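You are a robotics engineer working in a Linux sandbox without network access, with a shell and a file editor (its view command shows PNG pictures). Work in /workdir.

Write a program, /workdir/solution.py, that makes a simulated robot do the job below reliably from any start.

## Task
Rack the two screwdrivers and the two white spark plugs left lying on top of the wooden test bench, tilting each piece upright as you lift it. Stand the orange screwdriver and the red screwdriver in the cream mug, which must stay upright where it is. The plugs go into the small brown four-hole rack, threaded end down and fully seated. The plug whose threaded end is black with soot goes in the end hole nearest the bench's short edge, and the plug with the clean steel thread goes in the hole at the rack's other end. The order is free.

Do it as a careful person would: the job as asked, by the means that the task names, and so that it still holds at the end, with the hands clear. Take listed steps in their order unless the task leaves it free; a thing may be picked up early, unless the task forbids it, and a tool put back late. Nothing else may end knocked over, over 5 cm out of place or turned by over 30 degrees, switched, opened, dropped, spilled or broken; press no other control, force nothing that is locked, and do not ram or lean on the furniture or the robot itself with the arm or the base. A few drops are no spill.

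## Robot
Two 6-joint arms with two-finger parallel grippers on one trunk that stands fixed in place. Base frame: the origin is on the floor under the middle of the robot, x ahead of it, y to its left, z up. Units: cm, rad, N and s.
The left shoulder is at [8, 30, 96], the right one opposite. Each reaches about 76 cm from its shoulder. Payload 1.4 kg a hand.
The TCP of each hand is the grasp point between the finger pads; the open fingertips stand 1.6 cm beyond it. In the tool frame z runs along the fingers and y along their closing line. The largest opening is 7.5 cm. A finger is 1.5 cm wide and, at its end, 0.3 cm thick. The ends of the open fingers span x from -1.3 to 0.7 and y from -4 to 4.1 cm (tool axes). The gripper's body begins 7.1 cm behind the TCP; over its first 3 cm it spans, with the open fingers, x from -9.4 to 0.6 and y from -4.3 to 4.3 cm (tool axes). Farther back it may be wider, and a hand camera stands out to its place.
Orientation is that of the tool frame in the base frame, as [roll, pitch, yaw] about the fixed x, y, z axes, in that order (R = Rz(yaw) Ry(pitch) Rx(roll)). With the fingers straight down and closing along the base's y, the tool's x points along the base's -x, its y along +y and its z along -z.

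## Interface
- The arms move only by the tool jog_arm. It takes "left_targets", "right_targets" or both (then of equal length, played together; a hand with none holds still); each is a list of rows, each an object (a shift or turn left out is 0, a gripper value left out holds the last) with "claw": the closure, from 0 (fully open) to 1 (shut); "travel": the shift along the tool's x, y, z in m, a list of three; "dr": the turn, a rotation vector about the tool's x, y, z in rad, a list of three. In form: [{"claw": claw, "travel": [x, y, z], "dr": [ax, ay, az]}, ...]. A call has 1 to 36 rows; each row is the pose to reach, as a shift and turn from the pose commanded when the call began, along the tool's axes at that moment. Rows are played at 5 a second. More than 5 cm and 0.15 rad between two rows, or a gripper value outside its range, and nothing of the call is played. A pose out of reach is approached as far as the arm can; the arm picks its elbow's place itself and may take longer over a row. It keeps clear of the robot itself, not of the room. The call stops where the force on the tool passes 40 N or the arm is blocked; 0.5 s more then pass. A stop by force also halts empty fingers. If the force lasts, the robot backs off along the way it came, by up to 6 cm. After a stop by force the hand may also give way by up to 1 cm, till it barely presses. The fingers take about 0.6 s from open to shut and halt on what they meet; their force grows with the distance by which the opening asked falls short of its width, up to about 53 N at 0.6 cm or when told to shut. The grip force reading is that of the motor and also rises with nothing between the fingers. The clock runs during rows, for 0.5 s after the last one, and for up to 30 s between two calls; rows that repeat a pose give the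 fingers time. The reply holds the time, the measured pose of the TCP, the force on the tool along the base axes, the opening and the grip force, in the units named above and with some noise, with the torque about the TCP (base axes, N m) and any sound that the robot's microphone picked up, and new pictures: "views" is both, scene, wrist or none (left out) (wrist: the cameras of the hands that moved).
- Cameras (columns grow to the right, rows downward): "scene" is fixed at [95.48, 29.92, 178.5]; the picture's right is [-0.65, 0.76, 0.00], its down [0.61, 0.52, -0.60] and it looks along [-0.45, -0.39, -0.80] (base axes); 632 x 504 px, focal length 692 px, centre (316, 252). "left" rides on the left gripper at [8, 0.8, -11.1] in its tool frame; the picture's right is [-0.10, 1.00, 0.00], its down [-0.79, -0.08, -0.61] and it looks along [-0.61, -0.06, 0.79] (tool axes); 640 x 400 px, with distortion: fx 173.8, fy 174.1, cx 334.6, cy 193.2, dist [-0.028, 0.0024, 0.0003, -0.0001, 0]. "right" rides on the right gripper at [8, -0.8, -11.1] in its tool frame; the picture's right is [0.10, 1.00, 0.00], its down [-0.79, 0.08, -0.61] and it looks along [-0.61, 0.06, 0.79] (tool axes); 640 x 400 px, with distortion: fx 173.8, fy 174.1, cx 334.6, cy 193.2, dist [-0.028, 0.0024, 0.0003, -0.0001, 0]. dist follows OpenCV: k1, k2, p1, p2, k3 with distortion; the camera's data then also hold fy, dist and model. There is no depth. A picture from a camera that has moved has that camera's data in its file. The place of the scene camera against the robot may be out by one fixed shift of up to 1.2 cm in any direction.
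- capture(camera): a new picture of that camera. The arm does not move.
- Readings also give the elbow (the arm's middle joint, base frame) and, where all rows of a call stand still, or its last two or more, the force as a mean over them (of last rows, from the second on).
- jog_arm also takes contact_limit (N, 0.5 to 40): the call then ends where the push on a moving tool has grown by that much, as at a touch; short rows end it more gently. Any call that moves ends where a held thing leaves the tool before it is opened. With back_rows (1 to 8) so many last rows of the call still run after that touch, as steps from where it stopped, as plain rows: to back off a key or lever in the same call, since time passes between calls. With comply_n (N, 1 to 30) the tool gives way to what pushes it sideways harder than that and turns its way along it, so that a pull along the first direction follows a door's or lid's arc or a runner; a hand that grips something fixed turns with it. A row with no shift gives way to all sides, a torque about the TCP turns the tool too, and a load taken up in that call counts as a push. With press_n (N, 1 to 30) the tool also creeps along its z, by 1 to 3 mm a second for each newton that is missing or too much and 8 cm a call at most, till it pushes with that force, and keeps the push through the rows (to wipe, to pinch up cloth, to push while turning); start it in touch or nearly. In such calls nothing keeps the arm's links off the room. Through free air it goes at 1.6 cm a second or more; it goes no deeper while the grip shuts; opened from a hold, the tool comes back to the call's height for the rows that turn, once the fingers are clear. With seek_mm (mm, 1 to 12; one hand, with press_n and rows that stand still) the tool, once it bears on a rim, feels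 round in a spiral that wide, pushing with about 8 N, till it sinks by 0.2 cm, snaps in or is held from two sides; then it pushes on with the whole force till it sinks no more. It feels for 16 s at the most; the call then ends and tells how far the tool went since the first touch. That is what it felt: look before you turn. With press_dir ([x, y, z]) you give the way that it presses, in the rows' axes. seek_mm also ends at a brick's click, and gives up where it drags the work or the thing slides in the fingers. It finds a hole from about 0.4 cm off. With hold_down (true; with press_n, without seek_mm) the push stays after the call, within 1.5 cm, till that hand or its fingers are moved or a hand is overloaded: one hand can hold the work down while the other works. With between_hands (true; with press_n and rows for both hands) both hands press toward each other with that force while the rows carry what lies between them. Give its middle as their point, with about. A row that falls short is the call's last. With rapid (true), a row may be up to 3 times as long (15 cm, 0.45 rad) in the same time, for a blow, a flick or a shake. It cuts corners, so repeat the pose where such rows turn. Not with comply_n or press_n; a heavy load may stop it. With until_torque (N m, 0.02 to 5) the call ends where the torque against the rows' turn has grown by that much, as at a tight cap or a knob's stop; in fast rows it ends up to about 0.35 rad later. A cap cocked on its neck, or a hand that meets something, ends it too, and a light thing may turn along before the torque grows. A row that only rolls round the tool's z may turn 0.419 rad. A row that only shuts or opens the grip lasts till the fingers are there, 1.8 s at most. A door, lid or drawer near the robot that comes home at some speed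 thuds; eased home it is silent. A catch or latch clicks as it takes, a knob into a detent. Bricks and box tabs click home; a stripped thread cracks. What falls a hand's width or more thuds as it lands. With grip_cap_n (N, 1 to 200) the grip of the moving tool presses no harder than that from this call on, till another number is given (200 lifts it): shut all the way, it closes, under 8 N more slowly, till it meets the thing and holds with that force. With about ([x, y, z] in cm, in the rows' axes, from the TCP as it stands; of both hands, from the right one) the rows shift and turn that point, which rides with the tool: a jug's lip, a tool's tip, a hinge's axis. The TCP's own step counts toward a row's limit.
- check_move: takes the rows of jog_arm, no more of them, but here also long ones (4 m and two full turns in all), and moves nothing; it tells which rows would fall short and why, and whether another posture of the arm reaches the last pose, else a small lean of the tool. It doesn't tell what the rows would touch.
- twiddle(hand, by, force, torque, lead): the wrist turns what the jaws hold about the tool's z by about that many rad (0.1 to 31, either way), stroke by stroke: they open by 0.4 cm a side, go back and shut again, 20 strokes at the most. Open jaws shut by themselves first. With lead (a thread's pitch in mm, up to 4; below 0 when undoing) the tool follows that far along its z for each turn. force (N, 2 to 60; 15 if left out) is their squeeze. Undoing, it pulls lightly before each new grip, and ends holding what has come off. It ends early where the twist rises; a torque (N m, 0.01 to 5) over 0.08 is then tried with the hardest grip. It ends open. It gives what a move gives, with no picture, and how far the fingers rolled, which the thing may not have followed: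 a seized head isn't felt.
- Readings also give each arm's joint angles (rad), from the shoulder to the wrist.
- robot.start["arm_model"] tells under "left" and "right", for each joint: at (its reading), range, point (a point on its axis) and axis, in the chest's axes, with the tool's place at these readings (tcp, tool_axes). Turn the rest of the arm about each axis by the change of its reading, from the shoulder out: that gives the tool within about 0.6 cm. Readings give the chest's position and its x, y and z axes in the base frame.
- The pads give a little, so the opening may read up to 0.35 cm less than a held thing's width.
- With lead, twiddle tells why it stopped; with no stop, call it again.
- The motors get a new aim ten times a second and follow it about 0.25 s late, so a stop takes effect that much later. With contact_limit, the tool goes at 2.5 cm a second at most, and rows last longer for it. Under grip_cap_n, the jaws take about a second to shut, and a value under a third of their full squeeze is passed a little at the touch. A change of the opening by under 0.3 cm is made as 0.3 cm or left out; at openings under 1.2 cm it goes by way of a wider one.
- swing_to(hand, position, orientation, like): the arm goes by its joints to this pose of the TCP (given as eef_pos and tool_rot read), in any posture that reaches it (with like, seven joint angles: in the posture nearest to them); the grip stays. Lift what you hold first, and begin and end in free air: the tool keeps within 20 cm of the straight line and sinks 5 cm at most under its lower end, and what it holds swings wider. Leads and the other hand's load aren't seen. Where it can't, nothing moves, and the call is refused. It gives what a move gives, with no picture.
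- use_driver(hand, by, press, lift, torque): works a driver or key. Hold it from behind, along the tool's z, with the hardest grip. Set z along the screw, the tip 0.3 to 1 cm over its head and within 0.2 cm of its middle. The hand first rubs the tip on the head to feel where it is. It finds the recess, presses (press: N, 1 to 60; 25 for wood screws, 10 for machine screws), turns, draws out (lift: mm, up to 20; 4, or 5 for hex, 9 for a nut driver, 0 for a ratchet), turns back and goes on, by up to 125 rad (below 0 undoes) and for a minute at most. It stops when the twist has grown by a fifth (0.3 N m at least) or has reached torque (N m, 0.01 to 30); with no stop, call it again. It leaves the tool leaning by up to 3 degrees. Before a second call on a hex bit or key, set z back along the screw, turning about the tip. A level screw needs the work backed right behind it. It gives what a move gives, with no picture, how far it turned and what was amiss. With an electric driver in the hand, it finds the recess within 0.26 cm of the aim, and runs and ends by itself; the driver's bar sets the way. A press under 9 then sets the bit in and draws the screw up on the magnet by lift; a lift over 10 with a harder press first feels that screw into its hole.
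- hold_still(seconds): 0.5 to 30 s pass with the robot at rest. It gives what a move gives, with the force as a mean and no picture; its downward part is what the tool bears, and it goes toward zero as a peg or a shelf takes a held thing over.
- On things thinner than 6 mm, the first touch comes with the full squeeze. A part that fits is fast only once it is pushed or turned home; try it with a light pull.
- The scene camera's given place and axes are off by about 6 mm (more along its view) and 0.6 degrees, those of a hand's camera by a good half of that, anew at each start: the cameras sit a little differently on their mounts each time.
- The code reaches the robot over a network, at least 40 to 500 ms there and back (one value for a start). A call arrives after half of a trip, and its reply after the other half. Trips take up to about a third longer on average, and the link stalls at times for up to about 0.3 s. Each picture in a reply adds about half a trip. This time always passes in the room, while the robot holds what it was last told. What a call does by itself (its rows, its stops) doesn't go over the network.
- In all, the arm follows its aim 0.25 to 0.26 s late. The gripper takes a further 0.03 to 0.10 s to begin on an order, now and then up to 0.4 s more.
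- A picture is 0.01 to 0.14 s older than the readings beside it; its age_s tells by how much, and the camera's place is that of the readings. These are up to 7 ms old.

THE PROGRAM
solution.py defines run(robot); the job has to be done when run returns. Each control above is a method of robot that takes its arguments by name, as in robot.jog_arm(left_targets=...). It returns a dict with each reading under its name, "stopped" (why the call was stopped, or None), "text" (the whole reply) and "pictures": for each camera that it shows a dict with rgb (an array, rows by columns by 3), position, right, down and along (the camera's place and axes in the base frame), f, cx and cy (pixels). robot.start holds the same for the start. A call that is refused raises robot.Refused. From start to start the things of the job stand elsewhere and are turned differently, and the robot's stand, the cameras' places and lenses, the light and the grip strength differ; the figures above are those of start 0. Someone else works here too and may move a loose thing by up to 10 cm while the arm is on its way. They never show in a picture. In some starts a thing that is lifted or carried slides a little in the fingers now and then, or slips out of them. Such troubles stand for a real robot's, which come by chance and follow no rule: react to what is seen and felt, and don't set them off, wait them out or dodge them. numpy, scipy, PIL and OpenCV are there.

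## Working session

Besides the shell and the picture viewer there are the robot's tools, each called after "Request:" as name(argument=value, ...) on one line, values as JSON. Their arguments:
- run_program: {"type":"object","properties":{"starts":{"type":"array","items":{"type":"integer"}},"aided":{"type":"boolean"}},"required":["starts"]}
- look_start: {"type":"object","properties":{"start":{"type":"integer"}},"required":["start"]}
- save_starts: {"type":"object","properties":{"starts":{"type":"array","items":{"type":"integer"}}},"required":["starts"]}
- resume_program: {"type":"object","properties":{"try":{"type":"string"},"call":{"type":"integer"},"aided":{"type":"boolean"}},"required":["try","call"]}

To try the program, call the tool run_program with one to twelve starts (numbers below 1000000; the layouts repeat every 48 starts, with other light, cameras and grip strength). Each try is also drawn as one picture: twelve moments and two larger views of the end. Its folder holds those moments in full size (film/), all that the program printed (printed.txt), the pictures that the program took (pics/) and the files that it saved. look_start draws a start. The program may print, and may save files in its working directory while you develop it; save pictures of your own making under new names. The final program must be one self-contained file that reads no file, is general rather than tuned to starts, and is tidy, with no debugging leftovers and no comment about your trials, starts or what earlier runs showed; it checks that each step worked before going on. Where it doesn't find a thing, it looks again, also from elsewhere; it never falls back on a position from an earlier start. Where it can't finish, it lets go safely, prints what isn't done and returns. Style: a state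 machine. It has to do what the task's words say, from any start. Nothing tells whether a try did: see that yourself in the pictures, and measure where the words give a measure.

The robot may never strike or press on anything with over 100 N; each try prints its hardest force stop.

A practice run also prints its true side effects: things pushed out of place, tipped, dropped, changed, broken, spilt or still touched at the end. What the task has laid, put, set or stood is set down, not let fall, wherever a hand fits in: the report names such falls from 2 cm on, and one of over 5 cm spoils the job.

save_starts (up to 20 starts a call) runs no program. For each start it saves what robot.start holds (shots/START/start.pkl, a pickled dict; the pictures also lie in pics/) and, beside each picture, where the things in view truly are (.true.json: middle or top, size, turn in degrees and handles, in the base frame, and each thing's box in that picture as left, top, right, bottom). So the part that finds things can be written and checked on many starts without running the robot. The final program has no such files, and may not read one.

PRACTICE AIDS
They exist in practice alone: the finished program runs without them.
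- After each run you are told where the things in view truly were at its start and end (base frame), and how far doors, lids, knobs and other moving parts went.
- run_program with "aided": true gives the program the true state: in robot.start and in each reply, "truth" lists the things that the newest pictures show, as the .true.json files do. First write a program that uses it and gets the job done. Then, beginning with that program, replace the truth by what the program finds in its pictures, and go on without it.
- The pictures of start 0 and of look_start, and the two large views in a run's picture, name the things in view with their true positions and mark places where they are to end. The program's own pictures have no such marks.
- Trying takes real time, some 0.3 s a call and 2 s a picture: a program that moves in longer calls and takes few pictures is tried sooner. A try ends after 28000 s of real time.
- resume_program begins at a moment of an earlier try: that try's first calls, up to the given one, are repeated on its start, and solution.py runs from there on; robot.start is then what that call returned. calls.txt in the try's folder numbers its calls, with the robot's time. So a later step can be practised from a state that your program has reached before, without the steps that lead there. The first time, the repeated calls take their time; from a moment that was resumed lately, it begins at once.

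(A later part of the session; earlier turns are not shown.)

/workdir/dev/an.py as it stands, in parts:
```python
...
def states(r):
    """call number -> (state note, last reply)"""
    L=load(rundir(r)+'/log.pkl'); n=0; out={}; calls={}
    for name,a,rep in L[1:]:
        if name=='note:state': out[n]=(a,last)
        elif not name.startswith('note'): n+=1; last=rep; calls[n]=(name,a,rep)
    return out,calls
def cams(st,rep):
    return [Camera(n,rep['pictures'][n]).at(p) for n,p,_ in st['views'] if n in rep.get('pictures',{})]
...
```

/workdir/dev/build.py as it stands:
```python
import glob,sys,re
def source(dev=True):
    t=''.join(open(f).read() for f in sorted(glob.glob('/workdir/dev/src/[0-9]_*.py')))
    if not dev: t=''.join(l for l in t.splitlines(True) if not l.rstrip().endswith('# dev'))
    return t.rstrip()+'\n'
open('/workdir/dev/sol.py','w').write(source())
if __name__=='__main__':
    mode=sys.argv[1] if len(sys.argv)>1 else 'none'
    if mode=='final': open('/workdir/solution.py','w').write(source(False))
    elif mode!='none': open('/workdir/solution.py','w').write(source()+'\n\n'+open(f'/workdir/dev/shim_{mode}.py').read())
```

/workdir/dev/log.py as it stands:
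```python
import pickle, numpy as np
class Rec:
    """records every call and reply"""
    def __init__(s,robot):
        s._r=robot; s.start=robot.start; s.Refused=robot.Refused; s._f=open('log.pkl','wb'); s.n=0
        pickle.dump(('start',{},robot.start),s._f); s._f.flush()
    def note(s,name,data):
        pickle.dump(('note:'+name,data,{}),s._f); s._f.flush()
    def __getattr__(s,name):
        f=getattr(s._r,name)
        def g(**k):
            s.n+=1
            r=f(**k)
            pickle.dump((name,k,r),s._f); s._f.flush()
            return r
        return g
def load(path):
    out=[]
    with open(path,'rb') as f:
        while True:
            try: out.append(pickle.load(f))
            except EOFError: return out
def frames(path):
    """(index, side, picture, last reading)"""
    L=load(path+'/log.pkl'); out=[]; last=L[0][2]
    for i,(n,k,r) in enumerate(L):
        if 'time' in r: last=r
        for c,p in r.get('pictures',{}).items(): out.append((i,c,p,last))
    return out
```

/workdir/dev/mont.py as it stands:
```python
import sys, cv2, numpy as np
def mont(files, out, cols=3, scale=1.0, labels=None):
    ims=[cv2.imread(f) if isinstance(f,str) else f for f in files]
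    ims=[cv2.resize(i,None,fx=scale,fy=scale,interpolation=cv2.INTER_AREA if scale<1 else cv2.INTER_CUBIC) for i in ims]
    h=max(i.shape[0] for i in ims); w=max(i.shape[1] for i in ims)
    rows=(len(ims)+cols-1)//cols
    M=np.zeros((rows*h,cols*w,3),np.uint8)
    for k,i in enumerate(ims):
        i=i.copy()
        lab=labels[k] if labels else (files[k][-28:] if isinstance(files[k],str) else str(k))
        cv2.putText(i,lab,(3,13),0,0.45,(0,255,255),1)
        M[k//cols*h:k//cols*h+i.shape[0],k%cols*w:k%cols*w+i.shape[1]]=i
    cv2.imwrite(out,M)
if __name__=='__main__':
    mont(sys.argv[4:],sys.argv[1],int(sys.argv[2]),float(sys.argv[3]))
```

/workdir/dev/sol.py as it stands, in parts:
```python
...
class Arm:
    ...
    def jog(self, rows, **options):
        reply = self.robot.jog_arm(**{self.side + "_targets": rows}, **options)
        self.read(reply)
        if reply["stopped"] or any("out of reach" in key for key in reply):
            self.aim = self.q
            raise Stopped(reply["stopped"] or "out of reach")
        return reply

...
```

```bash
cd /workdir; ls runs; for r in 007_start2 007_start3; do echo == $r; cat runs/*$r/printed.txt | head -30; grep -E "^[0-9]+ (grasp|width|setdown|short|off|STATE (recover|search))" runs/*$r/notes.txt; done
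```

```text
003_start0
004_start0
004_start17
004_start26
004_start3
005_start26
005_start3
006_start0
007_start1
007_start2
007_start3
007_start4
== 007_start2
grip was interrupted: stopped in row 6 (left hand): the held thing left the tool; the commanded pose is now the measured one
the sooty plug stopped 0.6 cm short
All four pieces are in place.
29 grasp red screwdriver right 3.93 [0.95 0.27 0.14] [-1.08 -0.31 13.06] 4.30
37 width 2.76
40 setdown True 0.00 [ 74.94 -14.53  87.3 ] [0.08 0.14 0.99]
42 off [-0.24 -0.16  3.81]
44 off [-0.07 -0.11 -0.14]
46 short [-0.11 -0.21 -0.08]
53 grasp orange screwdriver right 11.47 [ 0.81 -0.    0.59] [-0.44  0.   10.67] 5.20
60 width 2.90
63 setdown False 11.42 [42.   -6.61 87.4 ] [ 0.5  -0.87  0.  ]
65 off [-0.14  0.17  1.9 ]
67 off [-0.05  0.02  0.04]
69 short [0.18 0.12 0.07]
76 grasp orange screwdriver right 2.34 [ 1.   -0.   -0.03] [-0.48  0.   13.24] 5.20
83 width 2.90
86 setdown True 1.52 [ 74.44 -14.71  87.3 ] [-0.16  0.    0.99]
89 off [-0.11  0.01  3.33]
91 off [-0.16 -0.04  0.02]
93 short [-0.    0.12  0.05]
100 grasp clean plug right 19.15 [ 0.74  0.33 -0.59] [-1.26 -0.56  4.33] 3.00
108 width 1.92
111 setdown False 10.36 [51.54 11.54 87.14] [-0.71 -0.71  0.  ]
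113 off [-0.17 -0.22  2.42]
115 off [0.18 0.22 0.45]
117 short [0.01 0.03 0.2 ]
124 grasp clean plug left 1.86 [ 0.81  0.   -0.59] [-0.88  0.    6.05] 3.00
132 width 1.16
134 STATE recover clean plug left
140 grasp clean plug left 5.05 [ 0.82  0.24 -0.52] [-1.29 -0.37  5.96] 3.00
147 width 1.10
150 setdown True 0.00 [69.67 17.28 87.2 ] [0. 0. 1.]
153 off [0.51 0.15 3.96]
158 off [-0.12  0.19 -0.33]
162 off [0.03 0.15 0.12]
166 off [0.07 0.12 0.07]
168 short [0.02 0.07 0.09]
175 grasp sooty plug right 9.00 [ 0.81 -0.   -0.59] [-0.7   0.    4.33] 3.80
183 width 2.22
186 setdown False 9.00 [ 50.5  -12.    87.14] [-0. -1.  0.]
188 off [ 0.11 -0.24  2.21]
190 off [-0.07 -0.1  -0.34]
192 short [-0.11 -0.08 -0.04]
199 grasp sooty plug right 0.00 [ 0.9   0.   -0.44] [-0.9   0.    5.87] 3.80
208 width 1.16
211 setdown True 0.00 [54.68 17.38 87.2 ] [0. 0. 1.]
214 off [-0.08  0.3   3.85]
219 off [-0.12  0.11 -0.34]
222 off [-0.08  0.1  -0.13]
224 short [-0.02  0.22  0.6 ]
226 off [-0.06  0.18 -0.44]
229 off [-0.14  0.06 -0.06]
233 off [-0.12  0.06  0.04]
235 short [-0.11  0.05  0.27]
== 007_start3
grip was interrupted: stopped in row 6 (right hand): the held thing left the tool; the commanded pose is now the measured one
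the sooty plug stopped 0.5 cm short
the sooty plug stopped 2.5 cm short
All four pieces are in place.
29 grasp orange screwdriver right 9.02 [0.81 0.   0.59] [-0.44  0.   10.67] 5.20
38 width 2.90
41 setdown False 9.02 [ 45.5 -21.5  87.4] [0. 1. 0.]
43 off [ 0.08 -0.09  1.91]
45 off [-0.01 -0.1  -0.04]
47 short [ 0.06 -0.11  0.09]
54 grasp orange screwdriver right 0.02 [0.99 0.   0.14] [-0.5   0.   13.06] 5.20
61 width 2.90
64 setdown True 0.01 [65.93  8.17 87.3 ] [ 0.12 -0.1   0.99]
67 off [-0.09 -0.3   2.71]
69 off [ 0.11  0.06 -0.01]
71 short [ 0.07 -0.07  0.22]
78 grasp red screwdriver right 12.27 [ 0.91 -0.   -0.41] [-0.51  0.   12.18] 5.20
86 width 2.90
89 setdown False 12.28 [ 53.99 -17.99  87.4 ] [-0.71  0.71  0.  ]
91 off [ 0.09 -0.13  2.01]
93 off [ 0.08 -0.12  0.23]
95 short [0.11 0.   0.08]
102 grasp red screwdriver right 3.14 [ 0.98  0.   -0.21] [-0.57  0.   11.91] 5.20
110 width 2.90
113 setdown True 3.14 [65.56  8.39 87.3 ] [-0.15  0.05  0.99]
116 off [-0.16 -0.25  2.97]
118 off [-0.05 -0.07 -0.03]
120 short [-0.12  0.03  0.05]
127 grasp clean plug right 13.82 [ 0.78  0.22 -0.59] [-1.11 -0.32  4.33] 3.00
134 width 1.95
137 setdown False 9.00 [47.83 -8.21 87.14] [-0.97 -0.26  0.  ]
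139 off [0.06 0.1  2.22]
141 off [-0.02 -0.02 -0.08]
143 short [0.04 0.04 0.01]
150 grasp clean plug left 0.00 [ 0.81 -0.   -0.59] [-0.88  0.    6.05] 3.80
159 width 1.20
162 setdown True 0.00 [63.54 17.65 87.2 ] [0. 0. 1.]
165 off [0.15 0.13 3.5 ]
168 off [0.21 0.21 0.08]
173 off [-0.02  0.04 -0.01]
175 short [ 0.05  0.   -0.23]
183 grasp sooty plug right 9.00 [ 0.91 -0.   -0.41] [-0.77  0.    4.18] 3.80
190 width 2.25
193 setdown False 9.00 [46.71 -7.17 87.14] [ 0.26 -0.97  0.  ]
195 off [ 0.35 -0.3   2.12]
197 off [ 0.05 -0.07  0.34]
199 short [ 0.05 -0.05  0.03]
206 grasp sooty plug right 0.00 [ 0.9   0.   -0.44] [-0.9   0.    5.87] 3.80
213 width 1.18
215 STATE recover sooty plug right
220 grasp clean plug left 0.00 [ 0.78 -0.45 -0.44] [-0.55  0.32  5.87] 3.80
223 grasp sooty plug right 0.00 [ 0.9   0.   -0.44] [-0.84 -0.    5.87] 3.80
232 width 1.15
235 setdown True 0.00 [48.53 17.48 87.2 ] [0. 0. 1.]
237 off [-0.05  0.35  3.21]
242 off [-0.15  0.07 -0.05]
244 off [-0.04  0.05 -0.06]
246 short [-0.05  0.07  0.46]
248 off [-0.06  0.   -0.76]
251 off [0.05 0.02 0.1 ]
253 short [0.95 0.68 2.46]
255 off [0.01 0.03 0.15]
257 short [-0.01 -0.    0.07]
```

```bash
cd /workdir/dev; cat > t1.py <<'E'
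from an import *
for r in ('007_start2','007_start3','006_start0'):
    S,C=states(r)
    for n,(name,a,rep) in C.items():
        if rep.get('stopped'):
            print(r,n,name,rep['text'][:900].replace('\n',' | '))
            side=[k for k in a if k.endswith('_targets')][0]
            print('   rows',[np.round(np.array(x['travel'])*100,1).tolist() for x in a[side]])
            print('   prev', C[n-1][2]['text'][:500].replace('\n',' | '))
E
python t1.py | cut -c1-1000
```

```text
007_start2 134 jog_arm time: 330.0 | left_eef_pos: [47.69, 6.93, 91.92] | left_tool_rot: [-3.098, -0.581, 0.789] | left_force: [1.1, -0.5, -1.4] | left_wrist_torque: [-0.09, -0.01, 0.01] | left_grip_width: 0.0 | left_grip_force: 39.7 | left_joint angles: [0.777, 0.852, 0.0, 1.065, 1.274, 2.152, -1.546] | left_elbow: [21.6, 14.71, 113.4] | right_eef_pos: [27.95, -40.69, 105.51] | right_tool_rot: [-3.131, 0.449, 2.7] | right_force: [0.3, 0.5, 0.6] | right_wrist_torque: [-0.05, 0.06, 0.03] | right_grip_width: 3.78 | right_grip_force: 0.0 | right_joint angles: [-0.447, -0.305, 0.0, 1.798, 1.201, 1.58, -0.005] | right_elbow: [0.61, -27.4, 121.21] | left joints allow a turn about the tool's z of: [0.349, -1.047] | chest position: [0.01, -0.01, 95.99] | chest axes: [[1.0, 0.0, 0.0], [0.0, 1.0, 0.0], [0.0, 0.0, 1.0]] | stopped in row 6 (left hand): the held thing left the tool; the commanded pose is now the measured one
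   rows [[0.8, 0.4, -1.4], [1.5, 0.3, -2.3], [2.1, 0.2, -3.3], [2.8, 0.2, -4.3], [3.4, 0.1, -5.3], [3.4, 0.1, -5.3]]
   prev time: 326.8 | left_eef_pos: [47.64, 6.98, 87.24] | left_tool_rot: [-3.1, -0.578, 0.792] | left_force: [-2.9, 1.9, 2.5] | left_mean force: [-1.94, 1.42, 1.61] | left_wrist_torque: [-0.04, 0.07, -0.02] | left_grip_width: 1.16 | left_grip_force: 53.6 | left_joint angles: [0.777, 0.89, 0.0, 1.182, 1.121, 2.149, -1.545] | left_elbow: [21.99, 14.2, 112.61] | right_eef_pos: [27.95, -40.69, 105.52] | right_tool_rot: [-3.131, 0.449, 2.7] | right_force: [-0.1, -0.6, 0.0] | right_mean force: [-0.45, 0.02, 0.38] | right_wrist_torque: 
007_start3 215 jog_arm time: 591.7 | left_eef_pos: [28.1, 40.66, 105.28] | left_tool_rot: [3.14, 0.435, -2.697] | left_force: [0.8, 0.1, -0.6] | left_wrist_torque: [0.0, -0.04, 0.01] | left_grip_width: 3.8 | left_grip_force: 0.1 | left_joint angles: [-0.449, -0.293, 0.0, 1.796, 1.204, 1.571, -0.003] | left_elbow: [0.89, 27.6, 121.32] | right_eef_pos: [48.96, -13.15, 92.35] | right_tool_rot: [3.11, -0.445, 1.824] | right_force: [-0.1, -0.3, -2.2] | right_wrist_torque: [0.03, -0.11, 0.02] | right_grip_width: 0.0 | right_grip_force: 37.6 | right_joint angles: [0.131, 0.784, 0.0, 1.101, 1.281, 1.126, 1.45] | right_elbow: [26.41, -27.29, 114.7] | right joints allow a turn about the tool's z of: [0.524, -3.665] | chest position: [-0.01, 0.0, 96.0] | chest axes: [[1.0, 0.0, 0.0], [0.0, 1.0, 0.0], [0.0, 0.0, 1.0]] | stopped in row 6 (right hand): the held thing left the tool; the commanded pose is now the measured one
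   rows [[0.7, 0.4, -1.3], [1.1, 0.4, -2.3], [1.6, 0.4, -3.3], [2.1, 0.4, -4.4], [2.6, 0.3, -5.4], [2.6, 0.3, -5.4]]
   prev time: 588.6 | left_eef_pos: [28.1, 40.66, 105.28] | left_tool_rot: [3.14, 0.435, -2.697] | left_force: [0.4, 0.3, 0.5] | left_mean force: [0.31, 0.22, -0.08] | left_wrist_torque: [-0.03, 0.01, -0.01] | left_grip_width: 3.8 | left_grip_force: 0.1 | left_joint angles: [-0.449, -0.293, 0.0, 1.796, 1.204, 1.571, -0.003] | left_elbow: [0.89, 27.6, 121.32] | right_eef_pos: [49.0, -13.14, 87.94] | right_tool_rot: [3.11, -0.445, 1.824] | right_force: [0.2, -1.4, 1.8] | right_mean force: [0.22, -0.36, 1.65] | right_wrist_torque: [-
006_start0 133 jog_arm time: 325.7 | left_eef_pos: [27.99, 40.61, 105.64] | left_tool_rot: [3.138, 0.457, -2.69] | left_force: [-0.6, 0.8, 0.1] | left_wrist_torque: [0.04, 0.03, -0.02] | left_grip_width: 7.51 | left_grip_force: 0.1 | left_joint angles: [-0.449, -0.316, 0.0, 1.801, 1.197, 1.576, 0.003] | left_elbow: [0.39, 27.29, 121.1] | right_eef_pos: [53.19, -17.51, 94.08] | right_tool_rot: [2.689, 0.15, 2.454] | right_force: [-0.3, -0.9, -0.2] | right_wrist_torque: [0.09, 0.11, -0.05] | right_grip_width: 0.0 | right_grip_force: 39.4 | right_joint angles: [0.124, 0.572, 0.0, 1.314, 0.822, 1.367, 0.824] | right_elbow: [22.2, -28.0, 118.22] | right joints allow a turn about the tool's z of: [1.222, -2.967] | chest position: [-0.01, 0.01, 96.01] | chest axes: [[1.0, 0.0, 0.0], [0.0, 1.0, 0.0], [0.0, 0.0, 1.0]] | stopped in row 11 (right hand): the held thing left the tool; the commanded pose is now the measured one
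   rows [[-0.1, -0.1, 0.2], [0.8, 0.2, -2.0], [0.4, 0.3, -1.1], [0.7, 1.6, -0.6], [1.1, 2.9, -0.1], [1.6, 4.3, 0.3], [2.2, 5.7, 0.8], [2.8, 7.1, 1.1], [3.6, 8.6, 1.5], [4.5, 10.1, 1.8], [5.5, 11.5, 2.1], [6.6, 13.0, 2.3], [7.9, 14.4, 2.5], [9.2, 15.8, 2.6], [10.7, 17.1, 2.6], [12.3, 18.4, 2.7], [14.0, 19.6, 2.6], [15.8, 20.7, 2.5], [17.7, 21.7, 2.4], [19.7, 22.6, 2.2], [21.8, 23.3, 1.9], [24.0, 24.0, 1.6], [26.2, 24.5, 1.2], [28.4, 24.8, 0.8], [28.4, 24.8, 0.8]]
   prev time: 323.0 | left_eef_pos: [27.99, 40.61, 105.63] | left_tool_rot: [3.138, 0.457, -2.69] | left_force: [0.3, 0.5, -0.5] | left_wrist_torque: [0.0, 0.03, 0.0] | left_grip_width: 7.51 | left_grip_force: 0.1 | left_joint angles: [-0.447, -0.316, 0.0, 1.801, 1.197, 1.576, 0.003] | left_elbow: [0.39, 27.29, 121.1] | right_eef_pos: [43.57, -24.76, 91.96] | right_tool_rot: [3.084, -0.413, 1.772] | right_force: [5.4, -0.6, -2.7] | right_wrist_torque: [0.02, -0.05, -0.03] | right_grip_width: 1.16 | right_grip_force: 53.0 | right_joi
006_start0 169 jog_arm time: 412.4 | left_eef_pos: [27.99, 40.61, 105.64] | left_tool_rot: [3.138, 0.457, -2.691] | left_force: [-0.1, -0.2, 0.3] | left_wrist_torque: [0.03, 0.02, -0.01] | left_grip_width: 7.51 | left_grip_force: 0.2 | left_joint angles: [-0.447, -0.316, 0.0, 1.801, 1.197, 1.576, 0.003] | left_elbow: [0.39, 27.29, 121.1] | right_eef_pos: [44.95, -24.99, 97.14] | right_tool_rot: [2.923, -0.304, 2.018] | right_force: [5.8, -0.5, 1.8] | right_wrist_torque: [-0.1, 0.03, 0.04] | right_grip_width: 0.0 | right_grip_force: 38.6 | right_joint angles: [-0.119, 0.49, 0.0, 1.342, 1.279, 1.199, 1.045] | right_elbow: [20.42, -31.71, 119.31] | right joints allow a turn about the tool's z of: [0.873, -3.316] | chest position: [-0.01, 0.01, 96.01] | chest axes: [[1.0, 0.0, 0.0], [0.0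, 1.0, 0.0], [0.0, 0.0, 1.0]] | heard: thud | stopped in row 6 (right hand): the held thing left the tool; the commanded pose is now the measured one
   rows [[-0.2, 0.1, 0.2], [0.8, 0.4, -2.3], [1.8, 0.5, -4.7], [1.3, 0.7, -3.8], [1.3, 2.2, -3.1], [1.5, 3.8, -2.4], [1.7, 5.4, -1.7], [2.0, 7.0, -1.1], [2.5, 8.7, -0.5], [3.0, 10.4, 0.0], [3.8, 12.2, 0.5], [4.6, 13.9, 1.0], [5.6, 15.6, 1.4], [6.7, 17.3, 1.8], [8.0, 19.0, 2.1], [9.5, 20.6, 2.4], [11.0, 22.1, 2.6], [12.7, 23.5, 2.8], [14.6, 24.8, 2.9], [16.5, 26.0, 3.0], [18.6, 27.1, 3.1], [20.7, 28.1, 3.1], [22.9, 28.8, 3.1], [25.2, 29.4, 3.0], [25.2, 29.4, 3.0]]
   prev time: 410.5 | left_eef_pos: [27.98, 40.62, 105.64] | left_tool_rot: [3.138, 0.457, -2.69] | left_force: [-0.2, -0.1, -0.1] | left_wrist_torque: [0.0, -0.01, 0.0] | left_grip_width: 7.51 | left_grip_force: 0.1 | left_joint angles: [-0.447, -0.316, 0.0, 1.801, 1.197, 1.576, 0.003] | left_elbow: [0.39, 27.29, 121.1] | right_eef_pos: [44.04, -25.06, 92.03] | right_tool_rot: [3.084, -0.403, 1.93] | right_force: [-0.4, 0.1, -3.2] | right_wrist_torque: [0.01, -0.06, -0.01] | right_grip_width: 1.16 | right_grip_force: 52.9 | right_j
006_start0 226 jog_arm time: 553.7 | left_eef_pos: [27.98, 40.62, 105.64] | left_tool_rot: [3.138, 0.457, -2.69] | left_force: [-0.3, -0.3, -1.1] | left_wrist_torque: [-0.02, 0.01, -0.03] | left_grip_width: 7.51 | left_grip_force: 0.1 | left_joint angles: [-0.447, -0.316, 0.0, 1.801, 1.197, 1.576, 0.003] | left_elbow: [0.39, 27.29, 121.1] | right_eef_pos: [41.43, -27.54, 92.09] | right_tool_rot: [3.087, -0.407, 1.829] | right_force: [-0.4, 0.1, -3.1] | right_wrist_torque: [-0.01, -0.04, 0.02] | right_grip_width: 0.0 | right_grip_force: 35.4 | right_joint angles: [-0.213, 0.503, 0.0, 1.557, 1.223, 1.185, 1.084] | right_elbow: [20.39, -33.09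, 119.1] | right joints allow a turn about the tool's z of: [0.873, -3.316] | chest position: [-0.01, 0.01, 96.01] | chest axes: [[1.0, 0.0, 0.0], [0.0, 1.0, 0.0], [0.0, 0.0, 1.0]] | stopped in row 6 (right hand): the held thing left the tool; the commanded pose is now the measured one
   rows [[0.4, 0.4, -1.0], [0.8, 0.4, -2.0], [1.3, 0.4, -3.0], [1.8, 0.4, -4.1], [2.3, 0.4, -5.1], [2.3, 0.4, -5.1]]
   prev time: 552.2 | left_eef_pos: [27.98, 40.62, 105.64] | left_tool_rot: [3.138, 0.457, -2.69] | left_force: [0.5, 0.0, 0.1] | left_mean force: [0.17, 0.12, -0.04] | left_wrist_torque: [-0.01, 0.0, 0.02] | left_grip_width: 7.51 | left_grip_force: 0.0 | left_joint angles: [-0.449, -0.316, 0.0, 1.801, 1.197, 1.576, 0.003] | left_elbow: [0.39, 27.29, 121.1] | right_eef_pos: [41.61, -27.58, 87.59] | right_tool_rot: [3.084, -0.405, 1.829] | right_force: [-2.6, 0.0, 0.3] | right_mean force: [-1.31, 0.19, 1.13] | right_wrist_torque: [
006_start0 239 jog_arm time: 582.4 | left_eef_pos: [27.98, 40.62, 105.64] | left_tool_rot: [3.138, 0.457, -2.69] | left_force: [-1.1, -0.4, 0.3] | left_wrist_torque: [-0.01, 0.04, -0.01] | left_grip_width: 7.51 | left_grip_force: 0.1 | left_joint angles: [-0.447, -0.316, 0.0, 1.801, 1.197, 1.576, 0.003] | left_elbow: [0.39, 27.29, 121.1] | right_eef_pos: [40.94, -28.99, 92.06] | right_tool_rot: [3.084, -0.402, 1.854] | right_force: [0.2, -0.6, -2.2] | right_wrist_torque: [-0.01, -0.03, 0.05] | right_grip_width: 0.0 | right_grip_force: 40.6 | right_joint angles: [-0.248, 0.508, 0.0, 1.548, 1.246, 1.197, 1.021] | right_elbow: [20.41, -33.61, 119.11] | right joints allow a turn about the tool's z of: [1.047, -3.142] | chest position: [-0.01, 0.01, 96.01] | chest axes: [[1.0, 0.0, 0.0], [0.0, 1.0, 0.0], [0.0, 0.0, 1.0]] | stopped in row 5 (right hand):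 the held thing left the tool; the commanded pose is now the measured one
   rows [[0.3, 0.4, -1.2], [0.7, 0.4, -2.2], [1.2, 0.4, -3.2], [1.7, 0.5, -4.3], [2.2, 0.5, -5.3], [2.2, 0.5, -5.3]]
   prev time: 581.0 | left_eef_pos: [27.98, 40.62, 105.64] | left_tool_rot: [3.138, 0.457, -2.69] | left_force: [-0.4, 0.0, -0.5] | left_mean force: [0.14, 0.2, 0.13] | left_wrist_torque: [0.0, -0.01, 0.02] | left_grip_width: 7.51 | left_grip_force: 0.0 | left_joint angles: [-0.449, -0.316, 0.0, 1.801, 1.197, 1.576, 0.003] | left_elbow: [0.39, 27.29, 121.1] | right_eef_pos: [40.9, -29.01, 87.52] | right_tool_rot: [3.091, -0.405, 1.852] | right_force: [-1.6, -0.2, 1.4] | right_mean force: [-1.2, 0.26, 1.73] | right_wrist_torque: [0
```

```bash
cd /workdir/dev; cat > t1.py <<'E'
from an import *
ims=[];lab=[]
for r in ('007_start1','007_start2','007_start3','007_start4'):
    S,C=states(r)
    prev=None
    for n,(st,rep) in S.items():
        if st['held'] and 'plug' in st['held'] and not prev:
            side=[v[0] for v in st['views'] if v[0]!='scene'][0]
            w=rep[side+'_grip_width']
            if w<1.5:
                for m in (n,n+2):
                    if m in S:
                        c=[c for c in cams(*S[m]) if c.name!='scene'][0]
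                        im=c.rgb[170:290,255:415,::-1].astype(np.uint8)
                    else: im=np.zeros((120,160,3),np.uint8)
                    ims.append(cv2.resize(im,None,fx=2,fy=2,interpolation=cv2.INTER_CUBIC)); lab.append('%s %d %s w%.2f'%(r[-1],m,side,w))
                print(r,n,side,w,'hold',st['hold'][:3,3],st['hold'][:3,2],'slip' if n+2 not in S else '')
        prev=st['held']
mont(ims,'m1.png',4,1,lab)
E
python t1.py
```

```text
007_start1 162 left 1.18 hold [4.43 0.   4.16] [-0.81 -0.   -0.59] 
007_start1 213 right 1.18 hold [ 4.94 -0.    3.31] [-0.9   0.   -0.44] 
007_start1 257 right 1.16 hold [ 4.95 -0.    3.32] [-0.9  -0.   -0.44] 
007_start2 133 left 1.16 hold [4.54 0.   4.16] [-0.81 -0.   -0.59] slip
007_start2 148 left 1.1 hold [ 4.33 -0.    4.24] [-0.86 -0.   -0.52] 
007_start2 209 right 1.16 hold [4.95 0.   3.28] [-0.9   0.   -0.44] 
007_start3 160 left 1.2 hold [ 4.31 -0.    4.33] [-0.81 -0.   -0.59] 
007_start3 214 right 1.18 hold [ 4.9  -0.    3.34] [-0.9  -0.   -0.44] slip
007_start3 233 right 1.15 hold [ 4.99 -0.    3.13] [-0.9   0.   -0.44] 
007_start4 135 left 1.18 hold [ 4.97 -0.    3.36] [-0.9   0.   -0.44] 
007_start4 161 right 1.18 hold [ 4.49 -0.    4.19] [-0.81  0.   -0.59] 
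```

View /workdir/dev/m1.png

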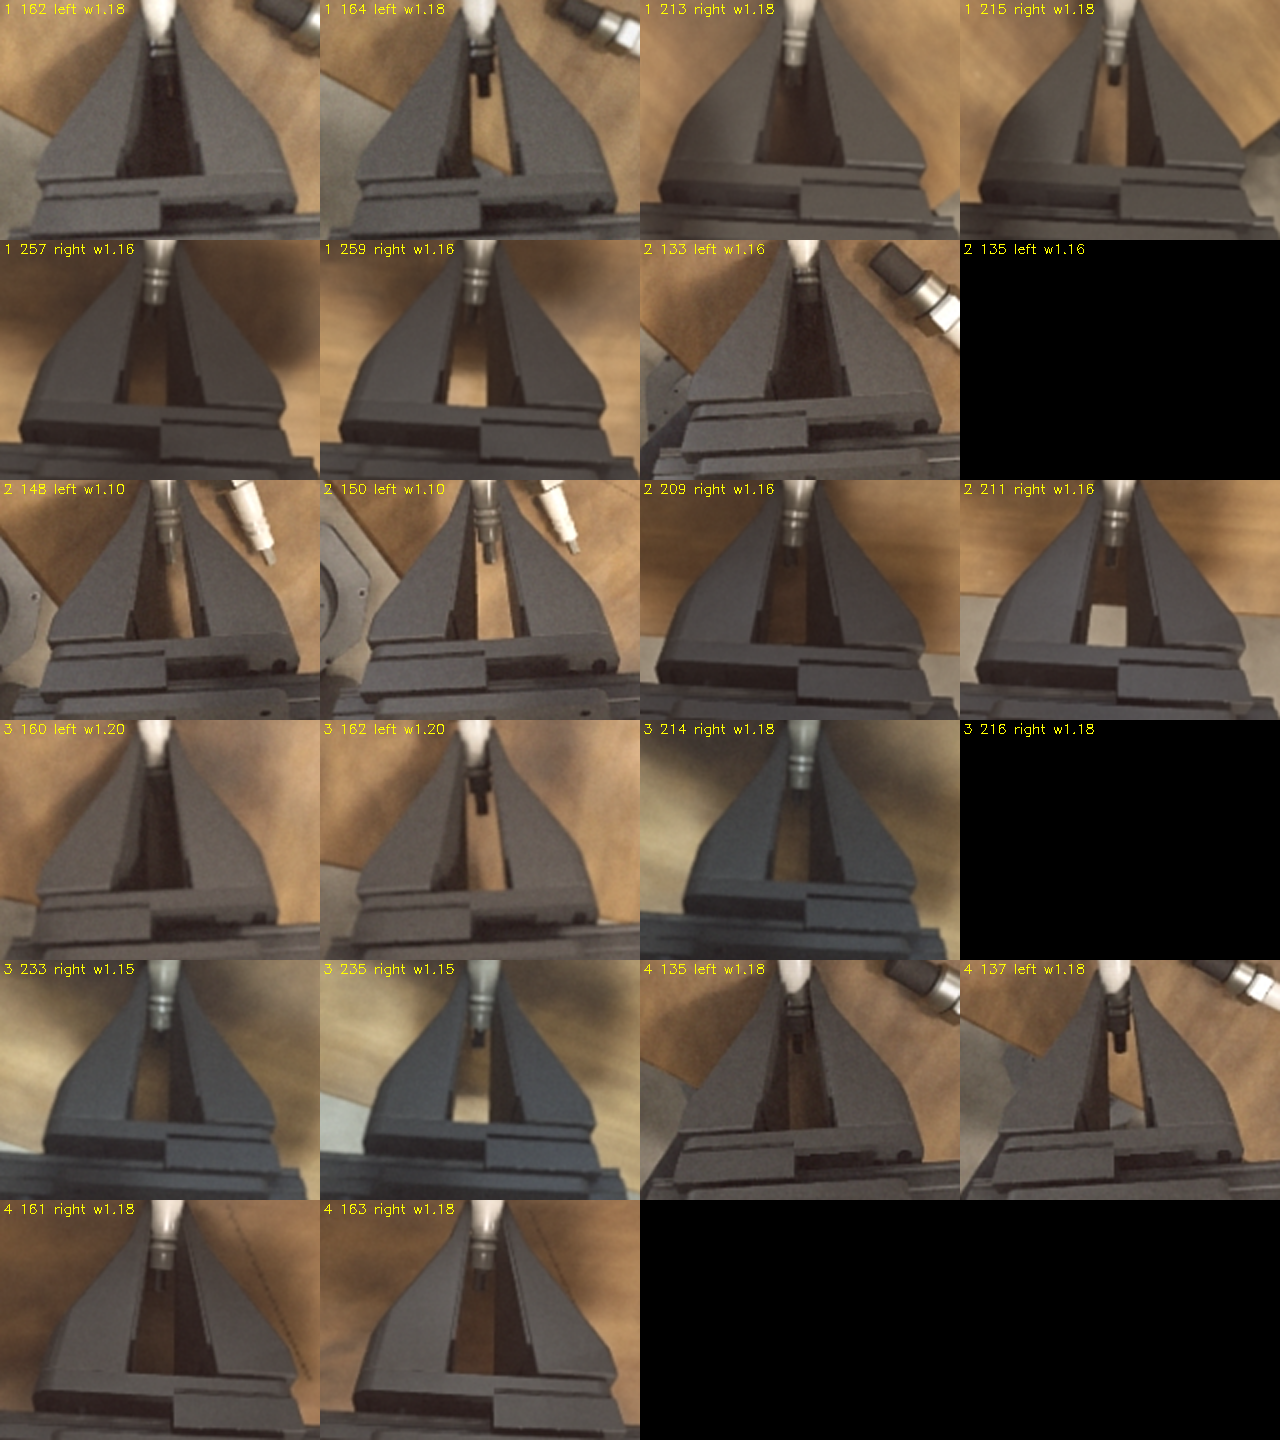

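```bash
cd /workdir/dev; sed -i 's/170:290,255:415/125:215,295:375/; s/fx=2,fy=2/fx=3,fy=3/; s/np.zeros((120,160,3)/np.zeros((90,80,3)/; s/mont(ims,.m1.png.,4/mont(ims,"m1.png",6/' t1.py; python t1.py >/dev/null
```

```text
(no output)
```

View /workdir/dev/m1.png

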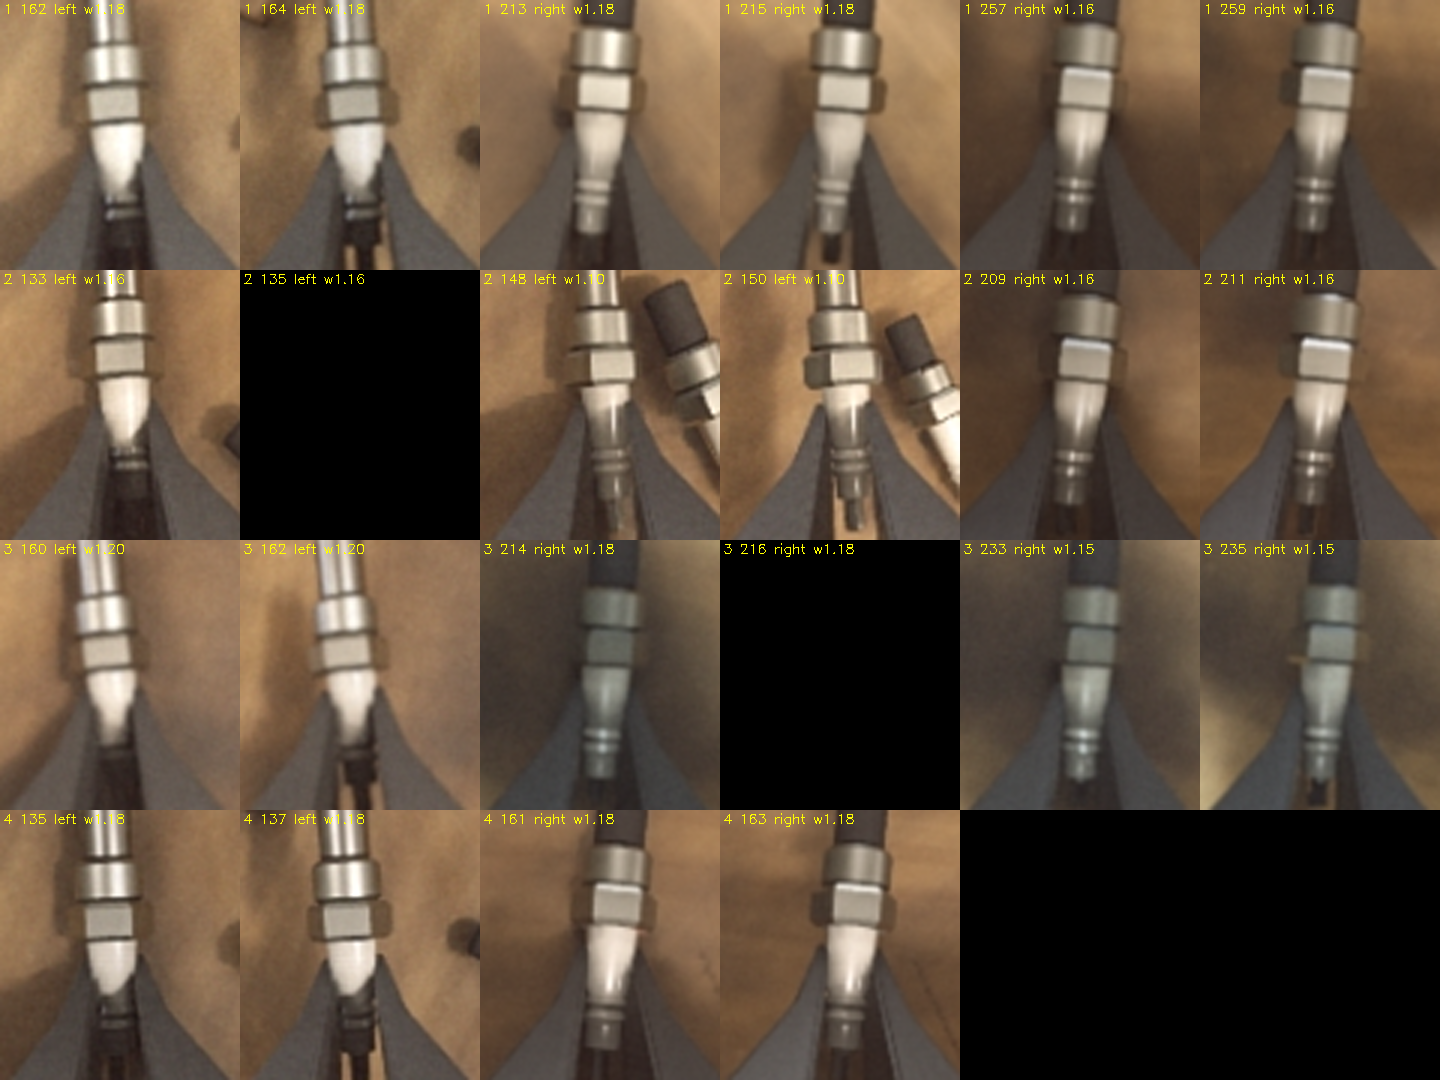

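```bash
cd /workdir; cat > solution.py <<'E'
import numpy as np, cv2
def run(robot):
    ims=[]
    for i in range(12):
        r=robot.jog_arm(left_targets=[{"travel":[0.0045,0,-0.007]}],views="wrist")
        print(i,r["time"],r["left_eef_pos"],r["left_grip_width"],r["left_grip_force"],r["stopped"])
        im=np.asarray(r["pictures"]["left"]["rgb"])[105:225,285:385,::-1]
        ims.append(cv2.resize(im,None,fx=2,fy=2))
    cv2.imwrite("creep.png",np.vstack([np.hstack(ims[:6]),np.hstack(ims[6:])]))
E
```

```text
(no output)
```

Request:
resume_program(try="007_start2", call=133, aided=true)

```text
start 2: the program ran to its end; ended at 339 s after 12 calls; force stops 0; side effects: none; picture: runs/008_start2/film.png
truly, at the start (base frame, cm): spare spark plug middle [62.0, -1.0, 87.0], turned 1.0 degrees; fourth plug rack hole top [69.5, 17.0, 87.2], turned 0.0 degrees; short screwdriver middle [54.6, -6.5, 87.3], turned 88.0 degrees; mug middle [74.9, -16.5, 90.7], turned -82.0 degrees; short screwdriver middle [58.2, -17.8, 87.3], turned 22.0 degrees; fouled spark plug middle [50.0, 0.9, 87.0], turned 0.0 degrees; first plug rack hole top [54.5, 17.0, 87.2], turned 0.0 degrees; plug tester power switch middle [64.0, 35.9, 90.0], turned to -0.0 degrees (shut 0.0, open 50.0); plug tester spark button middle [72.0, 37.2, 91.2], slid to -0.0 (shut 0.0, open 0.5); hitch ball middle [77.0, 28.0, 91.4], turned 0.0 degrees
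truly, at the end (base frame, cm): spare spark plug middle [47.8, 4.7, 87.0], turned 137.0 degrees; fourth plug rack hole top [69.5, 17.0, 87.2], turned 0.0 degrees; short screwdriver middle [72.9, -14.9, 94.7], turned 100.0 degrees; mug middle [74.9, -16.5, 90.7], turned -82.0 degrees; short screwdriver middle [76.0, -14.8, 94.2], turned 102.0 degrees; fouled spark plug middle [50.0, 0.9, 87.0], turned -1.0 degrees; first plug rack hole top [54.5, 17.0, 87.2], turned 0.0 degrees; test bench spark plug drawer middle [75.0, -3.7, 73.8], slid to 0.0 (shut 0.0, open 35.9); hitch ball middle [77.0, 28.0, 91.4], turned 0.0 degrees; test bench lamp drawer middle [75.0, -3.7, 63.3], slid to 0.0 (shut 0.0, open 35.9); tail lamp middle [90.0, 16.0, 87.5], turned 0.0 degrees
truly, parts that move: plug tester power switch turns from 0 (shut) to 50 (open) degrees: -0 at the start, -0 to -0 on the way, -0 at the end; plug tester spark button slides from 0 (shut) to 5 (open) mm: -0 at the start, -0 to -0 on the way, -0 at the end; test bench spark plug drawer slides from 0 (shut) to 359 (open) mm: 0 at the start, 0 to 0 on the way, 0 at the end; test bench lamp drawer slides from 0 (shut) to 359 (open) mm: 0 at the start, 0 to 0 on the way, 0 at the end
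0 327.9 [47.55, 7.1, 87.46] 1.16 52.8 None
1 328.8 [47.59, 7.03, 88.09] 1.16 53.3 None
2 329.8 [47.62, 7.01, 88.7] 1.16 52.2 None
3 330.7 [47.6, 7.07, 89.23] 1.16 52.8 None
4 331.7 [47.57, 7.1, 89.86] 1.16 53.0 None
5 332.6 [47.6, 7.04, 90.63] 1.32 0.0 None
6 333.8 [47.61, 6.94, 90.83] 0.0 39.7 stopped in row 1 (left hand): the held thing left the tool; the commanded pose is now the measured one
7 334.8 [47.55, 6.99, 91.35] 0.0 40.1 None
8 335.7 [47.56, 6.96, 92.15] 0.0 39.6 None
9 336.7 [47.63, 6.93, 92.98] 0.0 39.5 None
10 337.6 [47.69, 6.89, 93.95] 0.0 39.5 None
11 338.6 [47.79, 6.87, 95.11] 0.0 39.5 None
```

```bash
cd /workdir; awk '$1>=215 && $1<=223' runs/007_start3/notes.txt | cut -c1-260
```

```text
215 STATE recover sooty plug right
217 STATE look sooty plug right
220 rack [48.56 17.48 89.67] 0.80
220 mug [65.75  8.31 95.5 ] [0.62 0.67]
220 1 [[[63.50 6.40 86.90] 1.24]]
220 0 [[[67.50 10.50 86.80] 1.24] [[66.50 9.60 86.80] 1.11] [[63.20 7.00 87.30] 1.01]]
220 2 [[[63.00 16.50 87.10] 1.28] [[46.10 -8.40 87.10] 1.06] [[49.00 -18.00 87.00] 0.61] [[48.10 -18.30 87.00] 0.57]]
220 shades [None -1.08]
220 cpu 132.36 [[ora [63.5  6.4 86.9] True] [red [67.5 10.5 86.8] True] [cle [63.  16.5 87.1] False] [soo [46.1 -8.4 87.1] False]]
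220 STATE choose sooty plug right
220 grasp clean plug left 0.00 [ 0.78 -0.45 -0.44] [-0.55  0.32  5.87] 3.80
220 STATE approach clean plug left
223 bench True [0.56 8.97] [-0.3  -0.21 -0.01] [0.14 0.05 0.13]
223 rack [48.48 17.41 89.57] 0.69
223 mug [65.75  8.31 95.5 ] [0.62 0.11 0.71]
223 2 [[[63.10 16.70 87.10] 0.90] [[45.80 -8.70 87.10] 1.00] [[47.70 -18.50 87.00] 0.56] [[47.60 -18.50 87.00] 0.56] [[100.20 35.90 87.00] 1.13] [[89.90 31.10 87.00] 0.75] [[90.90 33.00 87.00] 0.94] [[98.80 35.90 87.00] 1.08]]
223 shades [None -1.00]
223 cpu 135.10 [[ora [63.5  6.4 86.9] True] [red [67.5 10.5 86.8] True] [cle [100.2  35.9  87. ] False] [soo [45.8 -8.7 87.1] False]]
223 STATE choose clean plug left
223 grasp sooty plug right 0.00 [ 0.9   0.   -0.44] [-0.84 -0.    5.87] 3.80
```

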